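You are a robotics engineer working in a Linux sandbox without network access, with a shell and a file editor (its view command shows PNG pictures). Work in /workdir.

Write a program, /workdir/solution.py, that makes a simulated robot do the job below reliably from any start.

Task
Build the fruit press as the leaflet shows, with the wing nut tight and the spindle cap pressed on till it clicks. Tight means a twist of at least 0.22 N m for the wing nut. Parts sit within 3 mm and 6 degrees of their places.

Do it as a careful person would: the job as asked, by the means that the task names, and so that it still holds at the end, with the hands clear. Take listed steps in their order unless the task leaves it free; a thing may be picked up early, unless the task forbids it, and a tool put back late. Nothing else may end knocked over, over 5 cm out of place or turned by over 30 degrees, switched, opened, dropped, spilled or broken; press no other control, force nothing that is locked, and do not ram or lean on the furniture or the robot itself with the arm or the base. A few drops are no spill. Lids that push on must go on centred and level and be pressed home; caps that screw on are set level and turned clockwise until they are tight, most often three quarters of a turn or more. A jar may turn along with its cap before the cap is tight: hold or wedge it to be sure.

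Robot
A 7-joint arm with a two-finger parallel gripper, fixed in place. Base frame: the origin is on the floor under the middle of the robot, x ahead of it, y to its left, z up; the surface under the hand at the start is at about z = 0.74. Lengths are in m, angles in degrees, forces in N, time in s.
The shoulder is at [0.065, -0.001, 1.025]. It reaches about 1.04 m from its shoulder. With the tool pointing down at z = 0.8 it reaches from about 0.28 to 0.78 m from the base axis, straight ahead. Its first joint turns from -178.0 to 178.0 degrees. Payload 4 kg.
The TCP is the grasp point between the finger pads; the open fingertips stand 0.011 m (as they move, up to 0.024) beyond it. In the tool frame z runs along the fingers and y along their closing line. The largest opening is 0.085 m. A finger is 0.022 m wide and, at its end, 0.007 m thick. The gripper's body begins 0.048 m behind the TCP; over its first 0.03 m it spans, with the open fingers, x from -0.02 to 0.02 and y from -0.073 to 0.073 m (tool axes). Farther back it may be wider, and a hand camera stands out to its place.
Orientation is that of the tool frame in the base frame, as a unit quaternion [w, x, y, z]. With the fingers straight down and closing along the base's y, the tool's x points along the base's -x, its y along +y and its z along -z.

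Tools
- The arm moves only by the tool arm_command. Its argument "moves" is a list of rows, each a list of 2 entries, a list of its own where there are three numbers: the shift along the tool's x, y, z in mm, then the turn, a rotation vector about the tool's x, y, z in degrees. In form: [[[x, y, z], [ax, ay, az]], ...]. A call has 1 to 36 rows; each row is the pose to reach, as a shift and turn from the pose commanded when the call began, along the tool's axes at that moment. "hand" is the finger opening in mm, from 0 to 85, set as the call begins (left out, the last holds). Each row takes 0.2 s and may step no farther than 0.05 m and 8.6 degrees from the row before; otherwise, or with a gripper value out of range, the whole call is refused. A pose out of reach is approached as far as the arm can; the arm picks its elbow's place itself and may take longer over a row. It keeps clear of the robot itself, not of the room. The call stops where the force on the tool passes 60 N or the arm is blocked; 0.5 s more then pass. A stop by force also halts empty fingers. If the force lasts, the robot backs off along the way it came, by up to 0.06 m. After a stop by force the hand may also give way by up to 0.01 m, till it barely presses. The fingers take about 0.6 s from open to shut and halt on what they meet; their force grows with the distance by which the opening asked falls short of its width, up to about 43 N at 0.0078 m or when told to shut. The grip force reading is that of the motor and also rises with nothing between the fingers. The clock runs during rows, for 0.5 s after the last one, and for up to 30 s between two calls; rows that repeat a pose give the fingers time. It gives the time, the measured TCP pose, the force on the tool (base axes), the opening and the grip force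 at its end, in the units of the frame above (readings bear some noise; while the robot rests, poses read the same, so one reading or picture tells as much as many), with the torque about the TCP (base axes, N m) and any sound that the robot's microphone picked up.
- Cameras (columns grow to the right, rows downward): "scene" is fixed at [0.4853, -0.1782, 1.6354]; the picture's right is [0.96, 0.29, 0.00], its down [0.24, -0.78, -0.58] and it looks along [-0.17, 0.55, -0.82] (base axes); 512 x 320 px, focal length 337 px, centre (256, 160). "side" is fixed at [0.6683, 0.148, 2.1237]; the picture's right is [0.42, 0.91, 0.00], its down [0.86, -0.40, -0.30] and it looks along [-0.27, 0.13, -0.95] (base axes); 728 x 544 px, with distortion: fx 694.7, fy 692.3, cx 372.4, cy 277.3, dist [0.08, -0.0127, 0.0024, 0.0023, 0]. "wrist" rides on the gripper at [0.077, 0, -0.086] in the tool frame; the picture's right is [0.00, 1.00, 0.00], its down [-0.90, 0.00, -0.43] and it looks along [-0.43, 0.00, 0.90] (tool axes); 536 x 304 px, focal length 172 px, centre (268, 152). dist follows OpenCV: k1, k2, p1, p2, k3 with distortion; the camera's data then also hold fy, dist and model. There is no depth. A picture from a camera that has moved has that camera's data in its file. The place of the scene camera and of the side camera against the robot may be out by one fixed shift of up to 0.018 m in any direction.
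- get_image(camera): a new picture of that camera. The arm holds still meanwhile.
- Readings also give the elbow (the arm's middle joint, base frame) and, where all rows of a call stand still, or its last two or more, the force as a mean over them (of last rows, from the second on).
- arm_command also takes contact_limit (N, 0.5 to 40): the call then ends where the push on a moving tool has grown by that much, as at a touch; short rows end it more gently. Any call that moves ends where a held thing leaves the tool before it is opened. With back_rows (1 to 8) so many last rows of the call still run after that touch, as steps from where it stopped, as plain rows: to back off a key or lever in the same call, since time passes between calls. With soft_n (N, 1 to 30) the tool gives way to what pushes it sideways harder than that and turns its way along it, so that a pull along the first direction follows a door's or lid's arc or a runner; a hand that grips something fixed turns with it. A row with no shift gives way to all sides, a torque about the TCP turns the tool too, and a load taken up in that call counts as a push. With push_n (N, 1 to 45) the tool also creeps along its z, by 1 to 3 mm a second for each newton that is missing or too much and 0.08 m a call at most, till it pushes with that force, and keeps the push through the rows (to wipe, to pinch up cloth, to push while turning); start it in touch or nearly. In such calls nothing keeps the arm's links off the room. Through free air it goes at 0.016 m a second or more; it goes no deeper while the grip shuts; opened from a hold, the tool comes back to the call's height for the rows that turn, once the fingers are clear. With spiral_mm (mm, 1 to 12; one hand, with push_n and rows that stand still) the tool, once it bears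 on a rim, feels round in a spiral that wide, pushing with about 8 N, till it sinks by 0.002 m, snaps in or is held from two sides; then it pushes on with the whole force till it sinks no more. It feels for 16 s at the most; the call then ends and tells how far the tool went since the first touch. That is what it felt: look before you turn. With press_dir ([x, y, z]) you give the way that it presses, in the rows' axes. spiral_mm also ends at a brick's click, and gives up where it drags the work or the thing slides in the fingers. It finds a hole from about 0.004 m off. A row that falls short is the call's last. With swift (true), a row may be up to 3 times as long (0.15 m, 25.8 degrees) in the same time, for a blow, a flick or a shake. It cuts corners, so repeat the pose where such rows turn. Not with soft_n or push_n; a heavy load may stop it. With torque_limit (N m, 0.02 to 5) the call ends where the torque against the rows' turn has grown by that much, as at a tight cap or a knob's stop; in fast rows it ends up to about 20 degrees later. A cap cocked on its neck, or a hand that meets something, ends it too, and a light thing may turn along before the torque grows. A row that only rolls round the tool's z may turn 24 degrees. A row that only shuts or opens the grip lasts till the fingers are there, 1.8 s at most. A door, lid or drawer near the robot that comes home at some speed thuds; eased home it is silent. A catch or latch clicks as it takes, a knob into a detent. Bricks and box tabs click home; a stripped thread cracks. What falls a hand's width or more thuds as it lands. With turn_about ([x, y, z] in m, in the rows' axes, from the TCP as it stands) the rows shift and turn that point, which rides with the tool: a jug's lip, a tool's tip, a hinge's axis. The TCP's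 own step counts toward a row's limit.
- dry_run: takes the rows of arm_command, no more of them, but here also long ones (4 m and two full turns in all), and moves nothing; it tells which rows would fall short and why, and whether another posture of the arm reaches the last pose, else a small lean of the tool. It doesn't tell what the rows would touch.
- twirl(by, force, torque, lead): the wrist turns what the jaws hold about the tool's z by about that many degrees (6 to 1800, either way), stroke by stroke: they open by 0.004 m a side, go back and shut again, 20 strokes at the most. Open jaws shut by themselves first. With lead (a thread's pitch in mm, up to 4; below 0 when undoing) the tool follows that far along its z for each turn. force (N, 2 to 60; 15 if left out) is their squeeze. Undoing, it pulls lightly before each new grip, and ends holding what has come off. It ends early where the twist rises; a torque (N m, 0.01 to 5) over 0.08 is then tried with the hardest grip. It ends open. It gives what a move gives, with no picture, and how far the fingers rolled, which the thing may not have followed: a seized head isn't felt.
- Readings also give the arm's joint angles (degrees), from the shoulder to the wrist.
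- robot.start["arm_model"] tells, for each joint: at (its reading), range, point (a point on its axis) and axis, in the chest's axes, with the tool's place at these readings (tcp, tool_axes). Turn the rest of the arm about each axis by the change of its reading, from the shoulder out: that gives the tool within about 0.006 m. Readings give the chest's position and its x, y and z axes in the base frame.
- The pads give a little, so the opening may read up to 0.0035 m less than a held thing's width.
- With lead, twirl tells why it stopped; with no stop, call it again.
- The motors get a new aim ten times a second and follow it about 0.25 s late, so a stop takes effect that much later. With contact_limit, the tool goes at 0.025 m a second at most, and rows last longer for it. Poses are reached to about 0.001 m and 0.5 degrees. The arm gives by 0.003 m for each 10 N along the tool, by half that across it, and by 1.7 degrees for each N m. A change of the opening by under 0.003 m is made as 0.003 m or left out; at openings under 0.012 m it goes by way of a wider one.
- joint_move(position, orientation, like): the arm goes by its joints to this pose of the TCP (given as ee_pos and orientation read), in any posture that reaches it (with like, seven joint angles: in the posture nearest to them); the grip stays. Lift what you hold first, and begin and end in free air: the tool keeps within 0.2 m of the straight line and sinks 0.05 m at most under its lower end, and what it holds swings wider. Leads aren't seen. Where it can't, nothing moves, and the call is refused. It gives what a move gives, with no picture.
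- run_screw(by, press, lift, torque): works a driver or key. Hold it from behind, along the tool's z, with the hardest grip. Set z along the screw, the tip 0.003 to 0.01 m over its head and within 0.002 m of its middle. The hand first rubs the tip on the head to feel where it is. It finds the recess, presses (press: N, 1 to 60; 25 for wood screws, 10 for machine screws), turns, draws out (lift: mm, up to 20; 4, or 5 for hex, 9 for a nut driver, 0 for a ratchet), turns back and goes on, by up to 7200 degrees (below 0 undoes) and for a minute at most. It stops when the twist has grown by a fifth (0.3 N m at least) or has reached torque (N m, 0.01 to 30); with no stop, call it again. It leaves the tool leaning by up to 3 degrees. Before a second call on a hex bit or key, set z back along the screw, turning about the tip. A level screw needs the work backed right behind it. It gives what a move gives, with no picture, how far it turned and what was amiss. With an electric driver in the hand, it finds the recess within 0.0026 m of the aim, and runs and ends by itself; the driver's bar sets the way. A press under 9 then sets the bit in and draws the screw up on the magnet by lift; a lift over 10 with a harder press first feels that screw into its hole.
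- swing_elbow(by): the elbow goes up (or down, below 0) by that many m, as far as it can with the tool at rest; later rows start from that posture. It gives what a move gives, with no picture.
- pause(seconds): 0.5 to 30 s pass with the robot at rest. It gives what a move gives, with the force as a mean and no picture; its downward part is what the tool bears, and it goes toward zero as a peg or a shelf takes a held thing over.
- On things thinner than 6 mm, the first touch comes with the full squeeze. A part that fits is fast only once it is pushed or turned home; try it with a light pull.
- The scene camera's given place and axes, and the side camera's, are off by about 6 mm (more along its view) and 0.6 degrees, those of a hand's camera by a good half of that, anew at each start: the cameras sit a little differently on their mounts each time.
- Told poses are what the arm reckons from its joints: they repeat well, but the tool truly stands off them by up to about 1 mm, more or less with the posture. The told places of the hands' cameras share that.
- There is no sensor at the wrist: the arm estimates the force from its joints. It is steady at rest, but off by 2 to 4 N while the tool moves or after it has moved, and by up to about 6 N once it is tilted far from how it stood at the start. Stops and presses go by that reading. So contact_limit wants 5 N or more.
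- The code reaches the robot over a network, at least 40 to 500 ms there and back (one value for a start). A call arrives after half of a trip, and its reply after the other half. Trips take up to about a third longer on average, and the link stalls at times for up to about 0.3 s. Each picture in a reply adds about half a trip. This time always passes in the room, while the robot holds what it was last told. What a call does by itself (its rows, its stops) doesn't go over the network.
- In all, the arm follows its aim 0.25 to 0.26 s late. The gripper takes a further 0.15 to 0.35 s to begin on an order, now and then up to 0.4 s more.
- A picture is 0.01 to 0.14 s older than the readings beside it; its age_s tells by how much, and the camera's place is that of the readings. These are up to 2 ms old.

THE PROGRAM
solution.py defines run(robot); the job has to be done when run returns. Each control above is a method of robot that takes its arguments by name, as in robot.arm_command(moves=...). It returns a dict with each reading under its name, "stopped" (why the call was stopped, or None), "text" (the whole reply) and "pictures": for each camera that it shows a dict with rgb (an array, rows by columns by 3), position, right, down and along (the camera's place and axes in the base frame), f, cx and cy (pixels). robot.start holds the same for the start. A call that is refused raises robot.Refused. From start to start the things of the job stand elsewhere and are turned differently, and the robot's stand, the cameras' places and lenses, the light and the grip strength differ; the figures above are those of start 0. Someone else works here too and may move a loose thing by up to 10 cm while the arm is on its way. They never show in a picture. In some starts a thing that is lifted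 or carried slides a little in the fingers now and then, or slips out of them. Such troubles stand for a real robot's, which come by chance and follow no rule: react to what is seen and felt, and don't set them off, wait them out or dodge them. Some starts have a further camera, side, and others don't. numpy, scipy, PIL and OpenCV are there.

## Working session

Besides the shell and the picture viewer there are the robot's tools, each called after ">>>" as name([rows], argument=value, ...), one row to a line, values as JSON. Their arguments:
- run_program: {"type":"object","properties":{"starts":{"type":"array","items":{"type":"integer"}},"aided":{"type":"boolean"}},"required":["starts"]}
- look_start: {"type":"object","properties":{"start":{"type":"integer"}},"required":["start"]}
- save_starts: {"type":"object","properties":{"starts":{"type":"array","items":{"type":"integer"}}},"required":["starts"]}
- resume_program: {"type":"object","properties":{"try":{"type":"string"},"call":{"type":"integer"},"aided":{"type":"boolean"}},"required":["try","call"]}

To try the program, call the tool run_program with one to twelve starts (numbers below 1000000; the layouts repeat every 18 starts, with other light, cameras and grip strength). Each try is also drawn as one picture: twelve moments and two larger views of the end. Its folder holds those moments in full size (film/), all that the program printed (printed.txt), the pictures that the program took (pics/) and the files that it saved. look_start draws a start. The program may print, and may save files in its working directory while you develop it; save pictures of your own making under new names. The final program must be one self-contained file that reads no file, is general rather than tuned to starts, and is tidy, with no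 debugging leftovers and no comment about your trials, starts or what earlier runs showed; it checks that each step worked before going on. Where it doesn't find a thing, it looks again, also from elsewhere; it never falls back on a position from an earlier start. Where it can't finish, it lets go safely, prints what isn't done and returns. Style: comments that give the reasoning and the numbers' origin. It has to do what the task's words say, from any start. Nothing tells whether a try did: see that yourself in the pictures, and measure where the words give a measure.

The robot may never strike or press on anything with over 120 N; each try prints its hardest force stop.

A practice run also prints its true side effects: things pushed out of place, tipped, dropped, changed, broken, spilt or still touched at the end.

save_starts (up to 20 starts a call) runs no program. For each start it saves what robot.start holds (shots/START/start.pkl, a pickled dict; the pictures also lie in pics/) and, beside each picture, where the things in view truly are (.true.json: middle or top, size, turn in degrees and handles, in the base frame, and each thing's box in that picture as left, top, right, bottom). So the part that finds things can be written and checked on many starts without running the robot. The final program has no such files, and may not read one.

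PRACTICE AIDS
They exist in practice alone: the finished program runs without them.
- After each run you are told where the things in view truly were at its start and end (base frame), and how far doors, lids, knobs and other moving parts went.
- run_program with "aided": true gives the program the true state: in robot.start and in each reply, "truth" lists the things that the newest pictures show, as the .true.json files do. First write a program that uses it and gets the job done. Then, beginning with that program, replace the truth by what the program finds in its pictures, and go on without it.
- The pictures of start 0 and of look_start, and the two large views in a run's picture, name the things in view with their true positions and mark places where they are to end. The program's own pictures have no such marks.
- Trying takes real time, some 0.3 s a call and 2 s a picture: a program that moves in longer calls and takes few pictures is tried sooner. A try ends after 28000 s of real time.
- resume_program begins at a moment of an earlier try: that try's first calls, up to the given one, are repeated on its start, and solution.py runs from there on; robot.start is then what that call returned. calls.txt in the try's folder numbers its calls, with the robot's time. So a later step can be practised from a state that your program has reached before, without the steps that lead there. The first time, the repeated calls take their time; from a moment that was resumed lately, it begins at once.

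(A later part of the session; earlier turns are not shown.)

>>> run_program(starts=[9000,9001,9002,9003,9004,9005,9006,9007,9008,9009,9010,9011])

```text
start 9000: the program ran to its end; ended at 612 s after 322 calls; force stops 0; side effects: none; picture: runs/055_start9000/film.png
truly, at the start (base frame, m): press stand middle [0.337, 0.479, 0.847], turned -45.0 degrees; drain disc middle [0.146, 0.418, 0.752], turned -35.0 degrees; pressing plate middle [0.551, 0.105, 0.782], turned -156.0 degrees; basket hoop middle [0.061, 0.736, 0.748], turned -133.0 degrees; pressing block middle [0.426, 0.34, 0.75], turned -136.0 degrees; thrust collar middle [0.205, 0.57, 0.745], turned -10.0 degrees; oak stave middle [0.22, 0.682, 0.793], turned -53.0 degrees; oak stave middle [0.491, 0.283, 0.793], turned -45.0 degrees; oak stave middle [0.115, 0.602, 0.793], turned -53.0 degrees; oak stave middle [0.397, 0.19, 0.793], turned -45.0 degrees; oak stave middle [0.522, 0.314, 0.793], turned -45.0 degrees; oak stave middle [0.15, 0.629, 0.793], turned -53.0 degrees; oak stave middle [0.428, 0.221, 0.793], turned -45.0 degrees; oak stave middle [0.045, 0.549, 0.793], turned -53.0 degrees; oak stave middle [0.185, 0.656, 0.793], turned -53.0 degrees; oak stave middle [0.459, 0.252, 0.793], turned -45.0 degrees
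truly, at the end (base frame, m): press stand middle [0.337, 0.479, 0.847], turned -45.0 degrees; drain disc middle [0.346, 0.488, 0.794], turned -21.0 degrees; pressing plate middle [0.346, 0.489, 0.848], turned -66.0 degrees; basket hoop middle [0.346, 0.489, 0.872], turned -163.0 degrees; pressing block middle [0.346, 0.488, 0.901], turned -45.0 degrees; thrust collar middle [0.346, 0.489, 0.916], turned -22.0 degrees; oak stave middle [0.387, 0.529, 0.829], turned -45.0 degrees; oak stave middle [0.402, 0.473, 0.829], turned -105.0 degrees; oak stave middle [0.305, 0.529, 0.829], turned -136.0 degrees; oak stave middle [0.331, 0.432, 0.829], turned -15.0 degrees; oak stave middle [0.402, 0.503, 0.829], turned -75.0 degrees; oak stave middle [0.331, 0.544, 0.829], turned 15.0 degrees; oak stave middle [0.361, 0.432, 0.829], turned 15.0 degrees; oak stave middle [0.29, 0.473, 0.829], turned -75.0 degrees; oak stave middle [0.362, 0.544, 0.829], turned -15.0 degrees; oak stave middle [0.387, 0.447, 0.829], turned -134.0 degrees
The fruit press is built.

start 9001: the program ran to its end; ended at 721 s after 333 calls; force stops 0; side effects: none; picture: runs/055_start9001/film.png
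truly, at the start (base frame, m): press stand middle [0.37, 0.515, 0.847], turned -147.0 degrees; drain disc middle [0.387, 0.211, 0.752], turned 68.0 degrees; pressing plate middle [0.64, 0.152, 0.782], turned -100.0 degrees; basket hoop middle [0.051, 0.776, 0.748], turned 52.0 degrees; pressing block middle [0.562, 0.46, 0.75], turned 67.0 degrees; thrust collar middle [0.014, 0.631, 0.745], turned 130.0 degrees; oak stave middle [0.238, 0.71, 0.793], turned -44.0 degrees; oak stave middle [0.617, 0.389, 0.793], turned -45.0 degrees; oak stave middle [0.146, 0.615, 0.793], turned -44.0 degrees; oak stave middle [0.524, 0.296, 0.793], turned -45.0 degrees; oak stave middle [0.648, 0.421, 0.793], turned -45.0 degrees; oak stave middle [0.177, 0.647, 0.793], turned -44.0 degrees; oak stave middle [0.555, 0.327, 0.793], turned -45.0 degrees; oak stave middle [0.085, 0.552, 0.793], turned -44.0 degrees; oak stave middle [0.207, 0.678, 0.793], turned -44.0 degrees; oak stave middle [0.586, 0.358, 0.793], turned -45.0 degrees
truly, at the end (base frame, m): press stand middle [0.37, 0.515, 0.847], turned -147.0 degrees; drain disc middle [0.377, 0.504, 0.794], turned 102.0 degrees; pressing plate middle [0.377, 0.503, 0.848], turned -49.0 degrees; basket hoop middle [0.377, 0.504, 0.872], turned 41.0 degrees; pressing block middle [0.378, 0.504, 0.901], turned 33.0 degrees; thrust collar middle [0.378, 0.504, 0.916], turned 89.0 degrees; oak stave middle [0.403, 0.556, 0.829], turned 154.0 degrees; oak stave middle [0.425, 0.536, 0.829], turned -57.0 degrees; oak stave middle [0.325, 0.53, 0.829], turned -117.0 degrees; oak stave middle [0.409, 0.456, 0.829], turned -147.0 degrees; oak stave middle [0.351, 0.452, 0.829], turned -27.0 degrees; oak stave middle [0.345, 0.552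, 0.829], turned 34.0 degrees; oak stave middle [0.429, 0.478, 0.829], turned -118.0 degrees; oak stave middle [0.329, 0.472, 0.829], turned -57.0 degrees; oak stave middle [0.373, 0.561, 0.829], turned 3.0 degrees; oak stave middle [0.435, 0.507, 0.829], turned -87.0 degrees
The fruit press is built.

start 9002: the program ran to its end; ended at 657 s after 329 calls; force stops 0; side effects: none; picture: runs/055_start9002/film.png
truly, at the start (base frame, m): press stand middle [0.435, 0.518, 0.847], turned -46.0 degrees; drain disc middle [0.259, 0.429, 0.752], turned 148.0 degrees; pressing plate middle [0.67, 0.153, 0.782], turned -28.0 degrees; basket hoop middle [0.08, 0.732, 0.748], turned 110.0 degrees; pressing block middle [0.598, 0.456, 0.75], turned -15.0 degrees; thrust collar middle [0.339, 0.637, 0.745], turned 16.0 degrees; oak stave middle [0.307, 0.718, 0.793], turned -45.0 degrees; oak stave middle [0.687, 0.358, 0.793], turned -46.0 degrees; oak stave middle [0.214, 0.624, 0.793], turned -45.0 degrees; oak stave middle [0.592, 0.266, 0.793], turned -46.0 degrees; oak stave middle [0.719, 0.388, 0.793], turned -46.0 degrees; oak stave middle [0.245, 0.656, 0.793], turned -45.0 degrees; oak stave middle [0.624, 0.296, 0.793], turned -46.0 degrees; oak stave middle [0.152, 0.562, 0.793], turned -45.0 degrees; oak stave middle [0.276, 0.687, 0.793], turned -45.0 degrees; oak stave middle [0.655, 0.327, 0.793], turned -46.0 degrees
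truly, at the end (base frame, m): press stand middle [0.435, 0.518, 0.847], turned -46.0 degrees; drain disc middle [0.445, 0.528, 0.794], turned 132.0 degrees; pressing plate middle [0.444, 0.527, 0.848], turned 46.0 degrees; basket hoop middle [0.445, 0.527, 0.872], turned 80.0 degrees; pressing block middle [0.445, 0.527, 0.901], turned -46.0 degrees; thrust collar middle [0.444, 0.527, 0.916], turned 1.0 degrees; oak stave middle [0.403, 0.487, 0.829], turned -45.0 degrees; oak stave middle [0.486, 0.567, 0.829], turned -46.0 degrees; oak stave middle [0.405, 0.569, 0.829], turned -136.0 degrees; oak stave middle [0.485, 0.485, 0.829], turned -137.0 degrees; oak stave middle [0.429, 0.472, 0.829], turned -16.0 degrees; oak stave middle [0.431, 0.584, 0.829], turned 14.0 degrees; oak stave middle [0.501, 0.511, 0.829], turned -106.0 degrees; oak stave middle [0.388, 0.513, 0.829], turned -76.0 degrees; oak stave middle [0.461, 0.583, 0.829], turned -16.0 degrees; oak stave middle [0.501, 0.541, 0.829], turned -76.0 degrees
The fruit press is built.

start 9003: the program ran to its end; ended at 785 s after 358 calls; force stops 0; side effects: none; picture: runs/055_start9003/film.png
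truly, at the start (base frame, m): press stand middle [0.423, 0.511, 0.847], turned 21.0 degrees; drain disc middle [0.225, 0.388, 0.752], turned -50.0 degrees; pressing plate middle [0.731, 0.106, 0.782], turned 146.0 degrees; basket hoop middle [0.076, 0.741, 0.748], turned 87.0 degrees; pressing block middle [0.508, 0.357, 0.75], turned 43.0 degrees; thrust collar middle [0.382, 0.254, 0.745], turned -76.0 degrees; oak stave middle [0.256, 0.629, 0.793], turned -42.0 degrees; oak stave middle [0.617, 0.247, 0.793], turned -45.0 degrees; oak stave middle [0.168, 0.531, 0.793], turned -42.0 degrees; oak stave middle [0.524, 0.153, 0.793], turned -45.0 degrees; oak stave middle [0.648, 0.278, 0.793], turned -45.0 degrees; oak stave middle [0.197, 0.564, 0.793], turned -42.0 degrees; oak stave middle [0.555, 0.184, 0.793], turned -45.0 degrees; oak stave middle [0.108, 0.466, 0.793], turned -42.0 degrees; oak stave middle [0.227, 0.596, 0.793], turned -42.0 degrees; oak stave middle [0.586, 0.215, 0.793], turned -45.0 degrees
truly, at the end (base frame, m): press stand middle [0.423, 0.511, 0.847], turned 21.0 degrees; drain disc middle [0.419, 0.524, 0.794], turned -74.0 degrees; pressing plate middle [0.419, 0.524, 0.848], turned -179.0 degrees; basket hoop middle [0.42, 0.524, 0.872], turned 46.0 degrees; pressing block middle [0.42, 0.524, 0.901], turned 20.0 degrees; thrust collar middle [0.419, 0.524, 0.916], turned -54.0 degrees; oak stave middle [0.429, 0.581, 0.829], turned -9.0 degrees; oak stave middle [0.456, 0.568, 0.829], turned -40.0 degrees; oak stave middle [0.362, 0.533, 0.829], turned -99.0 degrees; oak stave middle [0.439, 0.469, 0.829], turned 21.0 degrees; oak stave middle [0.473, 0.544, 0.829], turned -70.0 degrees; oak stave middle [0.374, 0.561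, 0.829], turned 50.0 degrees; oak stave middle [0.463, 0.487, 0.829], turned -130.0 degrees; oak stave middle [0.382, 0.479, 0.829], turned -40.0 degrees; oak stave middle [0.399, 0.578, 0.829], turned 21.0 degrees; oak stave middle [0.476, 0.514, 0.829], turned -99.0 degrees
The fruit press is built.

start 9004: the program ran to its end; ended at 868 s after 407 calls; force stops 0; side effects: none; picture: runs/055_start9004/film.png
truly, at the start (base frame, m): press stand middle [0.476, 0.464, 0.847], turned 131.0 degrees; drain disc middle [0.394, 0.648, 0.752], turned -62.0 degrees; pressing plate middle [0.721, 0.285, 0.782], turned -121.0 degrees; basket hoop middle [0.135, 0.785, 0.748], turned -34.0 degrees; pressing block middle [0.58, 0.14, 0.75], turned -24.0 degrees; thrust collar middle [0.319, 0.559, 0.745], turned 9.0 degrees; oak stave middle [0.23, 0.658, 0.793], turned -46.0 degrees; oak stave middle [0.571, 0.314, 0.793], turned -43.0 degrees; oak stave middle [0.135, 0.566, 0.793], turned -46.0 degrees; oak stave middle [0.482, 0.217, 0.793], turned -43.0 degrees; oak stave middle [0.601, 0.346, 0.793], turned -43.0 degrees; oak stave middle [0.167, 0.597, 0.793], turned -46.0 degrees; oak stave middle [0.512, 0.249, 0.793], turned -43.0 degrees; oak stave middle [0.072, 0.504, 0.793], turned -46.0 degrees; oak stave middle [0.198, 0.627, 0.793], turned -46.0 degrees; oak stave middle [0.541, 0.282, 0.793], turned -43.0 degrees
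truly, at the end (base frame, m): press stand middle [0.476, 0.464, 0.847], turned 131.0 degrees; drain disc middle [0.467, 0.455, 0.794], turned -99.0 degrees; pressing plate middle [0.466, 0.455, 0.848], turned -117.0 degrees; basket hoop middle [0.467, 0.455, 0.872], turned -84.0 degrees; pressing block middle [0.467, 0.455, 0.901], turned -49.0 degrees; thrust collar middle [0.467, 0.455, 0.916], turned -39.0 degrees; oak stave middle [0.485, 0.51, 0.829], turned -19.0 degrees; oak stave middle [0.51, 0.493, 0.829], turned -49.0 degrees; oak stave middle [0.411, 0.474, 0.829], turned -109.0 degrees; oak stave middle [0.478, 0.399, 0.829], turned 12.0 degrees; oak stave middle [0.523, 0.467, 0.829], turned -79.0 degrees; oak stave middle [0.428, 0.499, 0.829], turned -139.0 degrees; oak stave middle [0.505, 0.412, 0.829], turned -139.0 degrees; oak stave middle [0.423, 0.417, 0.829], turned -47.0 degrees; oak stave middle [0.455, 0.512, 0.829], turned 11.0 degrees; oak stave middle [0.521, 0.437, 0.829], turned -108.0 degrees
The fruit press is built.

start 9005: the program ran to its end; ended at 724 s after 333 calls; force stops 0; side effects: none; picture: runs/055_start9005/film.png
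truly, at the start (base frame, m): press stand middle [0.487, 0.532, 0.847], turned -129.0 degrees; drain disc middle [0.342, 0.409, 0.752], turned -19.0 degrees; pressing plate middle [0.807, 0.279, 0.782], turned -156.0 degrees; basket hoop middle [0.247, 0.84, 0.748], turned -118.0 degrees; pressing block middle [0.658, 0.126, 0.75], turned -110.0 degrees; thrust collar middle [0.105, 0.545, 0.745], turned -8.0 degrees; oak stave middle [0.362, 0.689, 0.793], turned -45.0 degrees; oak stave middle [0.672, 0.36, 0.793], turned -40.0 degrees; oak stave middle [0.269, 0.596, 0.793], turned -45.0 degrees; oak stave middle [0.587, 0.259, 0.793], turned -40.0 degrees; oak stave middle [0.7, 0.394, 0.793], turned -40.0 degrees; oak stave middle [0.3, 0.627, 0.793], turned -45.0 degrees; oak stave middle [0.615, 0.293, 0.793], turned -40.0 degrees; oak stave middle [0.206, 0.534, 0.793], turned -45.0 degrees; oak stave middle [0.331, 0.658, 0.793], turned -45.0 degrees; oak stave middle [0.644, 0.327, 0.793], turned -40.0 degrees
truly, at the end (base frame, m): press stand middle [0.487, 0.532, 0.847], turned -129.0 degrees; drain disc middle [0.498, 0.525, 0.794], turned -31.0 degrees; pressing plate middle [0.498, 0.524, 0.848], turned -151.0 degrees; basket hoop middle [0.498, 0.525, 0.872], turned -156.0 degrees; pressing block middle [0.498, 0.525, 0.901], turned 50.0 degrees; thrust collar middle [0.498, 0.525, 0.916], turned -50.0 degrees; oak stave middle [0.534, 0.57, 0.829], turned -39.0 degrees; oak stave middle [0.555, 0.516, 0.829], turned -98.0 degrees; oak stave middle [0.452, 0.561, 0.829], turned 51.0 degrees; oak stave middle [0.489, 0.467, 0.829], turned -9.0 degrees; oak stave middle [0.551, 0.546, 0.829], turned -68.0 degrees; oak stave middle [0.476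, 0.578, 0.829], turned 20.0 degrees; oak stave middle [0.519, 0.47, 0.829], turned 21.0 degrees; oak stave middle [0.444, 0.504, 0.829], turned -69.0 degrees; oak stave middle [0.506, 0.582, 0.829], turned -8.0 degrees; oak stave middle [0.543, 0.488, 0.829], turned -129.0 degrees
The fruit press is built.

start 9006: the program ran to its end; ended at 1278 s after 526 calls; force stops 0; side effects: none; picture: runs/055_start9006/film.png
truly, at the start (base frame, m): press stand middle [0.329, 0.562, 0.847], turned -122.0 degrees; drain disc middle [0.147, 0.473, 0.752], turned -73.0 degrees; pressing plate middle [0.717, 0.301, 0.782], turned 105.0 degrees; basket hoop middle [0.052, 0.759, 0.748], turned 79.0 degrees; pressing block middle [0.489, 0.422, 0.75], turned -123.0 degrees; thrust collar middle [0.36, 0.21, 0.745], turned -136.0 degrees; oak stave middle [0.216, 0.702, 0.793], turned -43.0 degrees; oak stave middle [0.582, 0.344, 0.793], turned -57.0 degrees; oak stave middle [0.126, 0.605, 0.793], turned -43.0 degrees; oak stave middle [0.471, 0.272, 0.793], turned -57.0 degrees; oak stave middle [0.619, 0.368, 0.793], turned -57.0 degrees; oak stave middle [0.156, 0.637, 0.793], turned -43.0 degrees; oak stave middle [0.508, 0.296, 0.793], turned -57.0 degrees; oak stave middle [0.066, 0.54, 0.793], turned -43.0 degrees; oak stave middle [0.186, 0.669, 0.793], turned -43.0 degrees; oak stave middle [0.545, 0.32, 0.793], turned -57.0 degrees
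truly, at the end (base frame, m): press stand middle [0.409, 0.556, 0.847], turned -118.0 degrees; drain disc middle [0.421, 0.55, 0.794], turned -101.0 degrees; pressing plate middle [0.42, 0.549, 0.848], turned 136.0 degrees; basket hoop middle [0.419, 0.55, 0.872], turned 50.0 degrees; pressing block middle [0.421, 0.55, 0.901], turned -118.0 degrees; thrust collar middle [0.421, 0.55, 0.916], turned 152.0 degrees; oak stave middle [0.447, 0.601, 0.829], turned -28.0 degrees; oak stave middle [0.478, 0.552, 0.829], turned -88.0 degrees; oak stave middle [0.369, 0.577, 0.829], turned -118.0 degrees; oak stave middle [0.422, 0.492, 0.829], turned 3.0 degrees; oak stave middle [0.469, 0.58, 0.829], turned -58.0 degrees; oak stave middle [0.389, 0.599, 0.829], turned 32.0 degrees; oak stave middle [0.451, 0.5, 0.829], turned -148.0 degrees; oak stave middle [0.371, 0.519, 0.829], turned -58.0 degrees; oak stave middle [0.418, 0.608, 0.829], turned 2.0 degrees; oak stave middle [0.471, 0.522, 0.829], turned -118.0 degrees
Stopped, as the cap does not get into its place.  Not fitted: cap

start 9007: the program ran to its end; ended at 920 s after 394 calls; force stops 0; side effects: none; picture: runs/055_start9007/film.png
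truly, at the start (base frame, m): press stand middle [0.428, 0.474, 0.847], turned -44.0 degrees; drain disc middle [0.194, 0.414, 0.752], turned -41.0 degrees; pressing plate middle [0.652, 0.116, 0.782], turned 3.0 degrees; basket hoop middle [0.104, 0.764, 0.748], turned -158.0 degrees; pressing block middle [0.73, 0.309, 0.75], turned 172.0 degrees; thrust collar middle [0.31, 0.341, 0.745], turned 88.0 degrees; oak stave middle [0.335, 0.745, 0.793], turned -28.0 degrees; oak stave middle [0.613, 0.367, 0.793], turned -34.0 degrees; oak stave middle [0.273, 0.628, 0.793], turned -28.0 degrees; oak stave middle [0.539, 0.258, 0.793], turned -34.0 degrees; oak stave middle [0.638, 0.404, 0.793], turned -34.0 degrees; oak stave middle [0.294, 0.667, 0.793], turned -28.0 degrees; oak stave middle [0.564, 0.295, 0.793], turned -34.0 degrees; oak stave middle [0.232, 0.551, 0.793], turned -28.0 degrees; oak stave middle [0.314, 0.706, 0.793], turned -28.0 degrees; oak stave middle [0.588, 0.331, 0.793], turned -34.0 degrees
truly, at the end (base frame, m): press stand middle [0.428, 0.474, 0.847], turned -44.0 degrees; drain disc middle [0.436, 0.484, 0.794], turned -41.0 degrees; pressing plate middle [0.437, 0.483, 0.848], turned 70.0 degrees; basket hoop middle [0.438, 0.484, 0.872], turned 159.0 degrees; pressing block middle [0.438, 0.483, 0.901], turned 137.0 degrees; thrust collar middle [0.438, 0.483, 0.916], turned 45.0 degrees; oak stave middle [0.395, 0.524, 0.829], turned -134.0 degrees; oak stave middle [0.477, 0.526, 0.829], turned -44.0 degrees; oak stave middle [0.451, 0.54, 0.829], turned -14.0 degrees; oak stave middle [0.453, 0.428, 0.829], turned 16.0 degrees; oak stave middle [0.493, 0.5, 0.829], turned 105.0 degrees; oak stave middle [0.397, 0.442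, 0.829], turned -43.0 degrees; oak stave middle [0.479, 0.443, 0.829], turned -135.0 degrees; oak stave middle [0.381, 0.468, 0.829], turned -74.0 degrees; oak stave middle [0.421, 0.539, 0.829], turned -164.0 degrees; oak stave middle [0.494, 0.47, 0.829], turned -104.0 degrees
The fruit press is built.

start 9008: the program ran to its end; ended at 695 s after 335 calls; force stops 0; side effects: none; picture: runs/055_start9008/film.png
truly, at the start (base frame, m): press stand middle [0.378, 0.498, 0.847], turned -50.0 degrees; drain disc middle [0.155, 0.439, 0.752], turned -39.0 degrees; pressing plate middle [0.511, 0.043, 0.782], turned 143.0 degrees; basket hoop middle [-0.015, 0.733, 0.748], turned -12.0 degrees; pressing block middle [0.308, 0.31, 0.75], turned -12.0 degrees; thrust collar middle [0.2, 0.537, 0.745], turned 38.0 degrees; oak stave middle [0.207, 0.697, 0.793], turned -38.0 degrees; oak stave middle [0.655, 0.303, 0.793], turned -56.0 degrees; oak stave middle [0.125, 0.593, 0.793], turned -38.0 degrees; oak stave middle [0.546, 0.228, 0.793], turned -56.0 degrees; oak stave middle [0.692, 0.328, 0.793], turned -56.0 degrees; oak stave middle [0.152, 0.628, 0.793], turned -38.0 degrees; oak stave middle [0.583, 0.253, 0.793], turned -56.0 degrees; oak stave middle [0.07, 0.524, 0.793], turned -38.0 degrees; oak stave middle [0.179, 0.663, 0.793], turned -38.0 degrees; oak stave middle [0.619, 0.278, 0.793], turned -56.0 degrees
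truly, at the end (base frame, m): press stand middle [0.378, 0.498, 0.847], turned -50.0 degrees; drain disc middle [0.388, 0.506, 0.794], turned -30.0 degrees; pressing plate middle [0.388, 0.506, 0.848], turned -147.0 degrees; basket hoop middle [0.389, 0.506, 0.872], turned -48.0 degrees; pressing block middle [0.389, 0.506, 0.901], turned -50.0 degrees; thrust collar middle [0.389, 0.506, 0.916], turned 17.0 degrees; oak stave middle [0.378, 0.563, 0.829], turned -170.0 degrees; oak stave middle [0.432, 0.543, 0.829], turned -50.0 degrees; oak stave middle [0.333, 0.526, 0.829], turned -110.0 degrees; oak stave middle [0.425, 0.461, 0.829], turned -140.0 degrees; oak stave middle [0.368, 0.451, 0.829], turned -20.0 degrees; oak stave middle [0.351, 0.55, 0.829], turned 40.0 degrees; oak stave middle [0.443, 0.486, 0.829], turned -110.0 degrees; oak stave middle [0.343, 0.468, 0.829], turned -50.0 degrees; oak stave middle [0.408, 0.561, 0.829], turned -19.0 degrees; oak stave middle [0.445, 0.516, 0.829], turned -81.0 degrees
The fruit press is built.

start 9009: the program ran to its end; ended at 602 s after 329 calls; force stops 0; side effects: none; picture: runs/055_start9009/film.png
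truly, at the start (base frame, m): press stand middle [0.45, 0.441, 0.847], turned -38.0 degrees; drain disc middle [0.144, 0.413, 0.752], turned -47.0 degrees; pressing plate middle [0.617, 0.074, 0.782], turned 69.0 degrees; basket hoop middle [0.038, 0.655, 0.748], turned 37.0 degrees; pressing block middle [0.483, 0.265, 0.75], turned 44.0 degrees; thrust collar middle [0.327, 0.605, 0.745], turned -33.0 degrees; oak stave middle [0.292, 0.708, 0.793], turned -38.0 degrees; oak stave middle [0.592, 0.259, 0.793], turned -48.0 degrees; oak stave middle [0.211, 0.603, 0.793], turned -38.0 degrees; oak stave middle [0.494, 0.171, 0.793], turned -48.0 degrees; oak stave middle [0.625, 0.289, 0.793], turned -48.0 degrees; oak stave middle [0.238, 0.638, 0.793], turned -38.0 degrees; oak stave middle [0.527, 0.2, 0.793], turned -48.0 degrees; oak stave middle [0.157, 0.533, 0.793], turned -38.0 degrees; oak stave middle [0.265, 0.673, 0.793], turned -38.0 degrees; oak stave middle [0.559, 0.23, 0.793], turned -48.0 degrees
truly, at the end (base frame, m): press stand middle [0.45, 0.441, 0.847], turned -38.0 degrees; drain disc middle [0.458, 0.452, 0.794], turned -62.0 degrees; pressing plate middle [0.459, 0.451, 0.848], turned 135.0 degrees; basket hoop middle [0.459, 0.451, 0.872], turned -14.0 degrees; pressing block middle [0.458, 0.452, 0.901], turned 142.0 degrees; thrust collar middle [0.458, 0.453, 0.916], turned -41.0 degrees; oak stave middle [0.436, 0.505, 0.829], turned -158.0 degrees; oak stave middle [0.516, 0.444, 0.829], turned -98.0 degrees; oak stave middle [0.466, 0.509, 0.829], turned -8.0 degrees; oak stave middle [0.45, 0.394, 0.829], turned -8.0 degrees; oak stave middle [0.512, 0.474, 0.829], turned -68.0 degrees; oak stave middle [0.494, 0.498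, 0.829], turned -38.0 degrees; oak stave middle [0.48, 0.398, 0.829], turned 22.0 degrees; oak stave middle [0.401, 0.459, 0.829], turned -96.0 degrees; oak stave middle [0.404, 0.43, 0.829], turned -68.0 degrees; oak stave middle [0.504, 0.416, 0.829], turned -128.0 degrees
The fruit press is built.

start 9010: the program ran to its end; ended at 802 s after 372 calls; force stops 0; side effects: none; picture: runs/055_start9010/film.png
truly, at the start (base frame, m): press stand middle [0.424, 0.436, 0.847], turned -50.0 degrees; drain disc middle [0.2, 0.372, 0.752], turned -39.0 degrees; pressing plate middle [0.654, 0.054, 0.782], turned -43.0 degrees; basket hoop middle [0.067, 0.655, 0.748], turned -88.0 degrees; pressing block middle [0.731, 0.301, 0.75], turned 9.0 degrees; thrust collar middle [0.374, 0.144, 0.745], turned 33.0 degrees; oak stave middle [0.33, 0.66, 0.793], turned -46.0 degrees; oak stave middle [0.538, 0.318, 0.793], turned -43.0 degrees; oak stave middle [0.235, 0.568, 0.793], turned -46.0 degrees; oak stave middle [0.448, 0.222, 0.793], turned -43.0 degrees; oak stave middle [0.569, 0.35, 0.793], turned -43.0 degrees; oak stave middle [0.266, 0.599, 0.793], turned -46.0 degrees; oak stave middle [0.478, 0.254, 0.793], turned -43.0 degrees; oak stave middle [0.171, 0.507, 0.793], turned -46.0 degrees; oak stave middle [0.298, 0.629, 0.793], turned -46.0 degrees; oak stave middle [0.508, 0.286, 0.793], turned -43.0 degrees
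truly, at the end (base frame, m): press stand middle [0.424, 0.436, 0.847], turned -50.0 degrees; drain disc middle [0.434, 0.445, 0.794], turned -14.0 degrees; pressing plate middle [0.433, 0.444, 0.848], turned 19.0 degrees; basket hoop middle [0.434, 0.445, 0.872], turned -122.0 degrees; pressing block middle [0.434, 0.445, 0.901], turned -50.0 degrees; thrust collar middle [0.434, 0.445, 0.916], turned 63.0 degrees; oak stave middle [0.424, 0.502, 0.829], turned -170.0 degrees; oak stave middle [0.488, 0.424, 0.829], turned -111.0 degrees; oak stave middle [0.396, 0.489, 0.829], turned 40.0 degrees; oak stave middle [0.414, 0.389, 0.829], turned -20.0 degrees; oak stave middle [0.491, 0.454, 0.829], turned -80.0 degrees; oak stave middle [0.478, 0.482, 0.829], turned -50.0 degrees; oak stave middle [0.443, 0.387, 0.829], turned 10.0 degrees; oak stave middle [0.376, 0.434, 0.829], turned -80.0 degrees; oak stave middle [0.453, 0.499, 0.829], turned -21.0 degrees; oak stave middle [0.471, 0.4, 0.829], turned -140.0 degrees
The fruit press is built.

start 9011: the program ran to its end; ended at 683 s after 365 calls; force stops 0; side effects: none; picture: runs/055_start9011/film.png
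truly, at the start (base frame, m): press stand middle [0.358, 0.601, 0.847], turned 55.0 degrees; drain disc middle [0.202, 0.447, 0.752], turned -38.0 degrees; pressing plate middle [0.73, 0.249, 0.782], turned -144.0 degrees; basket hoop middle [-0.041, 0.731, 0.748], turned -126.0 degrees; pressing block middle [0.431, 0.367, 0.75], turned -50.0 degrees; thrust collar middle [0.08, 0.477, 0.745], turned -149.0 degrees; oak stave middle [0.257, 0.784, 0.793], turned -38.0 degrees; oak stave middle [0.575, 0.372, 0.793], turned -42.0 degrees; oak stave middle [0.176, 0.68, 0.793], turned -38.0 degrees; oak stave middle [0.486, 0.275, 0.793], turned -42.0 degrees; oak stave middle [0.604, 0.405, 0.793], turned -42.0 degrees; oak stave middle [0.203, 0.715, 0.793], turned -38.0 degrees; oak stave middle [0.516, 0.307, 0.793], turned -42.0 degrees; oak stave middle [0.121, 0.611, 0.793], turned -38.0 degrees; oak stave middle [0.23, 0.749, 0.793], turned -38.0 degrees; oak stave middle [0.545, 0.34, 0.793], turned -42.0 degrees
truly, at the end (base frame, m): press stand middle [0.386, 0.549, 0.847], turned 51.0 degrees; drain disc middle [0.376, 0.557, 0.794], turned -47.0 degrees; pressing plate middle [0.377, 0.557, 0.848], turned -78.0 degrees; basket hoop middle [0.377, 0.558, 0.872], turned -137.0 degrees; pressing block middle [0.377, 0.558, 0.901], turned -130.0 degrees; thrust collar middle [0.377, 0.557, 0.916], turned -173.0 degrees; oak stave middle [0.332, 0.594, 0.829], turned -129.0 degrees; oak stave middle [0.431, 0.578, 0.829], turned -70.0 degrees; oak stave middle [0.385, 0.615, 0.829], turned -10.0 degrees; oak stave middle [0.397, 0.503, 0.829], turned 20.0 degrees; oak stave middle [0.414, 0.602, 0.829], turned -39.0 degrees; oak stave middle [0.339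, 0.512, 0.829], turned -39.0 degrees; oak stave middle [0.421, 0.521, 0.829], turned -129.0 degrees; oak stave middle [0.322, 0.537, 0.829], turned -69.0 degrees; oak stave middle [0.319, 0.567, 0.829], turned -100.0 degrees; oak stave middle [0.434, 0.548, 0.829], turned -99.0 degrees
The fruit press is built.
```

```bash
cd /workdir; md5sum solution.py; ls runs/055_start9006 | head -30; ls runs/055_start9006/pics | tail -40; tail -80 runs/055_start9006/calls.txt | cut -c1-220
```

```text
6ee9e7f3a566ed217aae3aa7558f635c  solution.py
calls.txt
film
film.png
pics
printed.txt
solution.py
532_wrist.json
532_wrist.png
534_wrist.json
534_wrist.png
536_wrist.json
536_wrist.png
539_wrist.json
539_wrist.png
541_wrist.json
541_wrist.png
543_wrist.json
543_wrist.png
545_wrist.json
545_wrist.png
548_wrist.json
548_wrist.png
550_wrist.json
550_wrist.png
552_wrist.json
552_wrist.png
554_wrist.json
554_wrist.png
556_wrist.json
556_wrist.png
562_wrist.json
562_wrist.png
564_wrist.json
564_wrist.png
566_wrist.json
566_wrist.png
568_wrist.json
568_wrist.png
571_wrist.json
571_wrist.png
573_wrist.json
573_wrist.png
575_wrist.json
575_wrist.png
577_wrist.json
577_wrist.png
447 1048.2 s get_image
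448 1052.8 s arm_command
449 1053.1 s get_image
450 1057.4 s arm_command
451 1057.7 s get_image
452 1069.9 s arm_command
453 1072.0 s arm_command
454 1072.2 s get_image
455 1076.3 s arm_command
456 1076.6 s get_image
457 1080.6 s arm_command
458 1080.9 s get_image
459 1085.3 s arm_command
460 1085.5 s get_image
461 1094.1 s arm_command
462 1094.4 s get_image
463 1098.7 s arm_command
464 1099.0 s get_image
465 1103.6 s arm_command
466 1103.8 s get_image
467 1108.5 s arm_command
468 1108.8 s get_image
469 1121.0 s arm_command
470 1123.0 s arm_command
471 1123.3 s get_image
472 1127.3 s arm_command
473 1127.6 s get_image
474 1131.6 s arm_command
475 1131.8 s get_image
476 1136.2 s arm_command
477 1136.5 s get_image
478 1145.2 s arm_command
479 1145.4 s get_image
480 1149.6 s arm_command
481 1149.9 s get_image
482 1154.5 s arm_command
483 1154.8 s get_image
484 1159.1 s arm_command
485 1159.4 s get_image
486 1169.4 s arm_command
487 1171.4 s arm_command
488 1171.7 s get_image
489 1175.8 s arm_command
490 1176.0 s get_image
491 1180.1 s arm_command
492 1180.4 s get_image
493 1184.8 s arm_command
494 1185.1 s get_image
495 1193.4 s arm_command
496 1193.7 s get_image
497 1197.9 s arm_command
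498 1198.2 s get_image
499 1202.8 s arm_command
500 1203.0 s get_image
501 1207.3 s arm_command
502 1207.6 s get_image
503 1223.7 s arm_command
504 1224.0 s get_image
505 1225.6 s arm_command
506 1226.6 s arm_command
507 1228.2 s arm_command
508 1229.6 s arm_command
509 1234.0 s arm_command
510 1234.3 s get_image
511 1238.3 s arm_command
512 1238.6 s get_image
513 1242.6 s arm_command
514 1242.8 s get_image
515 1247.2 s arm_command
516 1247.5 s get_image
517 1256.4 s arm_command
518 1256.7 s get_image
519 1260.7 s arm_command
520 1260.9 s get_image
521 1265.5 s arm_command
522 1265.8 s get_image
523 1270.2 s arm_command
524 1270.5 s get_image
525 1276.1 s arm_command
526 1278.3 s arm_command
```

```bash
cd /workdir; cat src/p7_job.py
```

```text
# ------------------------------------------------------------------------------------- the work

TOUCH = 9          # N; well over the 2 to 4 N by which the force reading wanders
THREAD = 0.00175   # the spindle's pitch
TIGHT = 0.65       # N m; 0.22 is asked, but just after a turn the reading is up to 0.3 too high


class Builder:
    def __init__(self, robot):
        self.arm = Arm(robot)
        self.bench = Bench(self.arm)
        self.planner = Planner(self.bench)
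        self.jobs = []       # the parts whose turn has come, with their seats
        self.unwanted = []   # parts that have to come out of the press, last first
        self.fastened = set()

    def descend(self, T, rise):
        """Comes down to T from rise above it.  Tells whether a touch ended that early."""
        path = [self.arm.in_reach(backed(T, z)) for z in ticks(rise, 0, 0.005)]
        return self.arm.send(straight(self.arm.aim, path[0], 0.005) + path[1:], contact_limit=TOUCH)

    def ascend(self, rise):
        self.arm.slide((backed(self.arm.aim, rise) - self.arm.aim)[:3, 3])

    def check(self, thing, view):
        """Makes sure that a thing, if any, and what it is on, are about where they were."""
        if thing is None:
            return
        self.check(thing.on, view)
        if not self.bench.follow(thing, [view]):
            thing.lost = True
            raise Missed(f"the {thing.name} is not where it should be")

    # Taking

    def take(self, part, plan):
        """Looks at a part once more from close by, and grips it."""
        arm, hold, was = self.arm, plan.hold, part.pose
        goal = part.pose @ plan.same @ hold.tool
        rise = part.skin()[:, 2].max() + 0.02 - carry(goal, hand_skin(hold.opening)[0])[:, 2].min()
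        self.bench.move(backed(goal, rise), hold.opening)
        view = arm.look()
        arm.rest()
        self.check(part if self.bench.shows(part, view) else part.on, view)   # if it is hidden, the grip will tell
        if apart(part.pose, was) > 0.008 or norm(turn_between(part.pose, was)) > 20:
            raise Missed(f"the {part.name} has moved")
        goal = part.pose @ plan.same @ hold.tool
        blocked = self.descend(goal, rise) and apart(arm.pose, goal) > 0.002
        if blocked or not arm.grip(hold.width):
            self.planner.failed.append(goal)
            part.lost = part.on is None   # a loose part may have been shoved
            arm.set_fingers(hold.opening)
            self.ascend(rise)
            raise Missed(f"the {part.name} could not be gripped")
        # The pads centre and square the part between them; along them it stays as it was.
        off = np.r_[(inv(arm.pose) @ goal)[:3, 3], turn_between(arm.pose, goal)] * (1, 0, 1, 0, 1, 0)
        part.put(arm.pose @ nudge(off) @ inv(hold.tool), on=arm)

    def lift(self, part, socketed):
        """Draws a part out of its socket, or else out from under things and off the bench."""
        if socketed:
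            return self.arm.slide(0.024 * part.pose[:3, 2] * np.sign(part.pose[2, 2]))
        offset = self.planner.way_out(part)
        if offset.any():
            self.arm.slide(offset + 0.003 * Z, contact_limit=TOUCH)
        self.arm.slide(0.024 * Z)

    def push(self, part, T, offset):
        """Pushes a part along the bench, with the shut fingers from the pose T."""
        arm = self.arm
        self.bench.move(backed(T, 0.04), 0)
        self.descend(T, 0.04)
        arm.slide(offset, contact_limit=TOUCH)
        self.ascend(0.04)
        part.put(shift(*offset) @ part.pose)
        part.lost = True

    def draw_near(self):
        """The nut needs an upright hand, which gets 0.69 from the shoulder at that height.  A stand
        that is farther off is drawn nearer by its rim.  Tells whether that had to be done."""
        arm, far = self.arm, norm((self.bench.stand.pose[:3, 3] - self.arm.shoulder)[:2])
        if far < 0.688:
            return False
        _, T, offset = self.planner.drawing(far - 0.672)   # the stand lags the hand by up to 0.01
        self.bench.move(backed(T, 0.04), RIM_OPENING)
        if not self.descend(T, 0.04):
            arm.set_fingers(0)
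            arm.slide(offset, 0.005, contact_limit=40)
            arm.rest()
            arm.set_fingers(RIM_OPENING)
        self.ascend(0.04)
        return True

    def follow_held(self, view):
        """Sees how the part lies in the fingers.  One picture cannot tell depth well, so only
        what the part can do is allowed for: sink between the pads, and swing on them."""
        part = self.bench.held
        pads = shift(*carry(view.tool, (0, 0, fingertip(view.gap) - 0.007)))
        closing, up = view.tool[:3, 1], upward(view.tool)
        pads[:3, :3] = np.c_[np.cross(closing, up), closing, up]
        tries = variants(part.pose, pads, 0, 0, ticks(-0.012, 0.004, 0.001), 0, ticks(-12, 12, 0.75), 0)
        spread = 0.0004, 0.0004, 0.001, 0.3, 1.5, 0.3
        T, _ = refit([view], part.shape, part.pose, tries, spread, self.bench.solids(), pads)
        part.put(T, on=self.arm)

    # Putting

    def lower(self, part, place):
        """Lowers the held part into or over what takes it, till it rests on its seat."""
        arm, rise, tries = self.arm, place.guided + HOVER, 0
        aims = [np.zeros(3)] * 2 + [0.001 * toward(a) for a in (0, 180, 90, 270)]

        def short():
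            return (part.pose - place.pose @ place.tipped)[2, 3]

        self.bench.move(raised(place.pose @ place.tipped @ inv(part.local), rise))
        for _ in range(16):
            if arm.short > 0.02:
                self.planner.failed.append(place.pose @ place.tipped @ inv(part.local))
                raise Missed(f"the arm does not get the {part.name} over its place")
            view = arm.look()
            arm.rest()
            if self.bench.shows(part, view):
                self.follow_held(view)
            self.check(place.host, view)
            home = place.pose @ place.tipped @ shift(*aims[tries % 6])
            goal = home @ inv(part.local)
            hover = arm.in_reach(raised(goal, rise))
            if norm(turn_between(arm.aim, hover)) > 1.5 or apart(arm.aim, hover) > 0.006:
                arm.line(hover)
                continue
            # Each turn of the hand brings a new error of its own, so a small one is left as it is.
            goal = about(home[:3, 3], spin(hover[:3, :3] @ turn_between(hover, arm.aim))) @ goal
            if not self.descend(raised(goal, -0.003), rise - 0.001) and short() < -0.002:
                arm.slide(-0.015 * Z, 0.003, contact_limit=TOUCH)   # nothing has held it up yet
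            if tries and place.host and PARTS[part.name].entry == SPINDLE_TOP and abs(short() - place.guided) < 0.004:
                # It stands on the spindle's end again, so the hand feels round for the bore.
                arm.send([arm.aim] * 2, push_n=8, spiral_mm=3, press_dir=(-arm.aim[2, :3]).tolist())
                arm.rest()
            if 0.004 < short() < place.guided - 0.003:   # it has entered, but rubs
                arm.slide(-(short() + 0.003) * Z, 0.005, contact_limit=1.5 * TOUCH)
            if short() < (0.004 if place.host else 0.008):
                return
            self.ascend(rise - short())
            tries += 1
        raise Missed(f"the {part.name} does not go home")

    def let_go(self, part, place):
        self.arm.set_fingers(self.arm.gap + place.release)
        part.put(place.pose, on=place.host)
        self.ascend(place.guided + 0.02)

    def screw_down(self, nut):
        """Turns the nut down the thread in half turns, till the twist shows that it is tight."""
        arm, turned, width, top = self.arm, 0.0, self.arm.gap, self.arm.pose[2, 3]
        x, y, collar_top = carry(self.bench.stand.pose, PARTS["nut"].low * Z)
        # The last turn is made slowly, since a stop by torque comes late.
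        free = 360 * (nut.pose[2, 3] - collar_top) / THREAD - 300

        def upright(turn):
            # Fingertips that brushed the collar would turn it, and the block with it.
            height = max(top - 0.001 - THREAD * turned / 360, collar_top + fingertip(width) + 0.0045)
            return hand_at((x, y, height), heading_and_lean(arm.pose)[0] - turn)

        def turn(angle, step, **limits):
            before = heading_and_lean(arm.pose)[0]
            rows = [arm.aim @ spin(Z, a) @ shift(z=THREAD * max(a, 0) / 360) for a in ticks(0, angle, step)[1:]]
            stopped = arm.send(rows, **limits)
            return stopped, (before - heading_and_lean(arm.pose)[0] + 90) % 360 - 90

        def regrip():
            arm.set_fingers(0.07)   # wide enough to pass the wings
            back = upright(-180)
            turn(-180, 23)
            arm.rest()   # only now has the arm sprung back from where the nut drew it
            arm.line(back)
            if not arm.grip(width):
                nut.lost = True
                raise Missed("the wing nut could not be gripped again")

        arm.line(upright(0))
        for _ in range(40):
            if arm.roll < -20:
                regrip()
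            stopped, angle = turn(min(180, arm.roll + ROLL), 20 if turned < free else 8, torque_limit=0.3)
            turned += angle
            # The pads may slip round the hub, by up to 35 degrees, before they bear on the wings.
            for _ in range(12 if stopped else 0):
                if arm.roll < -ROLL - 5:
                    break
                arm.send([arm.aim @ spin(Z, 4)] * 3)
                if arm.torque[2] > TIGHT:
                    return
        raise Stuck("the wing nut does not get tight")

    def press_on(self):
        """Presses the cap down in small steps till it clicks, which takes about 13 N."""
        arm = self.arm
        for _ in range(10):
            if "snap" in arm.heard or arm.force[2] > 32:
                break
            arm.send([raised(arm.aim, -0.0015)] * 2)
        arm.line(raised(arm.pose, 0.001))
        # Without a click, a light pull tells whether it is fast.
        if "snap" not in arm.heard and not arm.slide(0.006 * Z, 0.001, contact_limit=6):
            raise Missed("the cap does not click on")

    def carry_out(self, part, plan):
        """Brings a part to the planned place.  In the press, it is fastened and looked at."""
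        arm, stand, place, source = self.arm, self.bench.stand, plan.place, part.on
        self.take(part, plan)
        arm.heard = ""
        self.fastened.discard(part)
        if not (part.name == "nut" and source is stand):   # it may be on the thread already
            self.lift(part, source is not None)
            self.lower(part, place)
        if place.host is not stand:
            return self.let_go(part, place)
        if PARTS[part.name].driven:
            part.put(part.pose, on=stand)   # the hand must not try to lift it any more
            if part.name == "nut":
                self.screw_down(part)
            else:
                self.press_on()
            self.fastened.add(part)
            place = place._replace(seat=raised(place.seat, -PARTS[part.name].driven))
        self.let_go(part, place)
        if part.name != "stave":
            self.bench.move(hand_at(carry(stand.pose, (SPINDLE_TOP + 0.04) * Z), heading_and_lean(arm.pose)[0]), 0.085)
        self.check(part, arm.look())

    def put_aside(self, part):
        place = self.planner.aside(part)
        self.lower(part, place)
        self.let_go(part, place)

    # Deciding what is next

    def is_seated(self, part, seat):
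        """Well inside the 3 mm and 6 degrees allowed.  A stave that leans more would stop the hoop."""
        if part.lost or part.on is not self.bench.stand or PARTS[part.name].driven and part not in self.fastened:
            return False
        askew = abs(wrap(bearing(part.local[:3, 0]), 180)) if part.name == "block" else 0
        return apart(part.local, seat) < 0.0025 and tilt_of(part.local) < 2.3 and askew < 3

    def is_out(self, part):
        """Whether a part stands in a rack or lies on the bench itself."""
        return not part.lost and part is not self.bench.held and part.skin()[:, 2].min() < BENCH + RACK_FLOOR + 0.003

    def undone(self):
        return [job for job in self.jobs if not self.is_seated(*job)]

    def cover(self, part):
        """What to take off the press next to get at a part: its topmost part, or the nearest stave."""
        fitted = [other for other, _ in self.jobs if other.on is self.bench.stand and not other.lost]
        if fitted and fitted[-1].name == "stave":
            return min(fitted[1:], key=lambda stave: norm(stave.middle - part.middle))
        return fitted[-1] if fitted else None

    def advance(self, part, seat):
        """Carries a part toward its seat.  If it lies where it is hard to grip, room is made first."""
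        stand, plan = self.bench.stand, self.planner.choose(part, seat)
        local = carry(inv(stand.pose), part.skin())
        if part.on is stand:
            buried = part.name != "stave" and self.cover(part) is not part
        else:
            inside = norm(local.mean(0)[:2]) < SLOT_CIRCLE and SLOT_FLOOR < local[:, 2].mean() < BASKET_TOP
            under_rim = self.bench.has_plate() and local[:, 2].max() < BASKET_TOP
            buried = inside and (under_rim or plan.taking > 1.5 * AWKWARD)
        if buried:
            raise Buried(f"the hand cannot get at the {part.name}")
        if plan.taking > AWKWARD and part.on is None:
            cost, T, offset = self.planner.pushing(part)
            if cost < min(plan.taking, 2 * AWKWARD):
                part.lost = True   # it is looked for after a push, and also before one if it was seen only from afar
                return self.push(part, T, offset) if part.finds else None
        if not plan.hold:
            part.lost = True   # it may have been seen wrongly
            raise Missed(f"the hand cannot get at the {part.name}")
        self.carry_out(part, plan)

    def uncover(self, part):
        cover = self.cover(part)
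        if cover is None or cover.name in ("disc", "hoop", "nut", "cap"):
            raise Stuck(f"the {part.name} is out of the hand's reach")
        self.unwanted += [part, cover]
        if cover.name == "plate":   # it brings up what lies on it
            part.put(part.pose, on=cover)
            part.lost = True

    def catch_up(self):
        """Does whatever is next, as things stand, till all parts whose turn has come are seen in their seats."""
        arm, bench = self.arm, self.bench
        while self.undone():
            self.unwanted = [part for part in self.unwanted if not self.is_out(part)]
            part, seat = (self.unwanted[-1], None) if self.unwanted else self.undone()[0]
            part.attempts += 1
            if part.attempts > 30 or len(part.finds) > 9:
                raise Stuck(f"the {part.name} does not get into its place")
            try:
                if bench.lost_hosts():
                    bench.find_host(bench.lost_hosts()[0])
                elif bench.held:
                    part = bench.held
                    self.put_aside(part)
                elif part.lost:
                    bench.find_part(part)
                else:
                    self.advance(part, seat)
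            except Buried:
                self.uncover(part)
            except Missed as why:
                if isinstance(why, Slipped):
                    part.put(part.pose)
                    part.lost = True
                if not bench.held:
                    arm.set_fingers(arm.gap + 0.006)

    def build(self):
        bench = self.bench
        bench.survey()
        for _ in range(2):
            if self.draw_near():
                bench.survey()
        for name, kind in PARTS.items():
            if name == "stave":
                self.jobs += zip(self.planner.share_out(bench.named(name)), SLOTS)
            else:
                self.jobs.append((bench.named(name)[0], shift(z=kind.low)))
            self.catch_up()
            if name == "stave":   # a later one may have nudged an earlier one
                views = bench.look_round(carry(bench.stand.pose, SPINDLE_TOP * Z), 0.035, 0, BENCH)
                for thing in [bench.stand] + bench.named(name):
                    thing.lost = not bench.follow(thing, views)
                self.catch_up()

    def leave(self):
        """Puts down what is still held, and takes the hand clear."""
        arm, part = self.arm, self.bench.held
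        if part:
            try:
                self.put_aside(part)
            except Stuck:   # then it is set down on whatever is under it
                with contextlib.suppress(Stuck):
                    arm.slide(-0.3 * Z, contact_limit=TOUCH)
        with contextlib.suppress(Stuck):
            arm.set_fingers(arm.gap + 0.012)
            arm.slide(0.08 * Z)


def run(robot):
    builder = Builder(robot)
    try:
        builder.build()
        print("The fruit press is built.")
    except Stuck as trouble:
        done = {part.name for part, _ in builder.jobs} - {part.name for part, _ in builder.undone()}
        print(f"Stopped, as {trouble}.  Not fitted:", ", ".join(name for name in PARTS if name not in done))
    finally:
        builder.leave()
```

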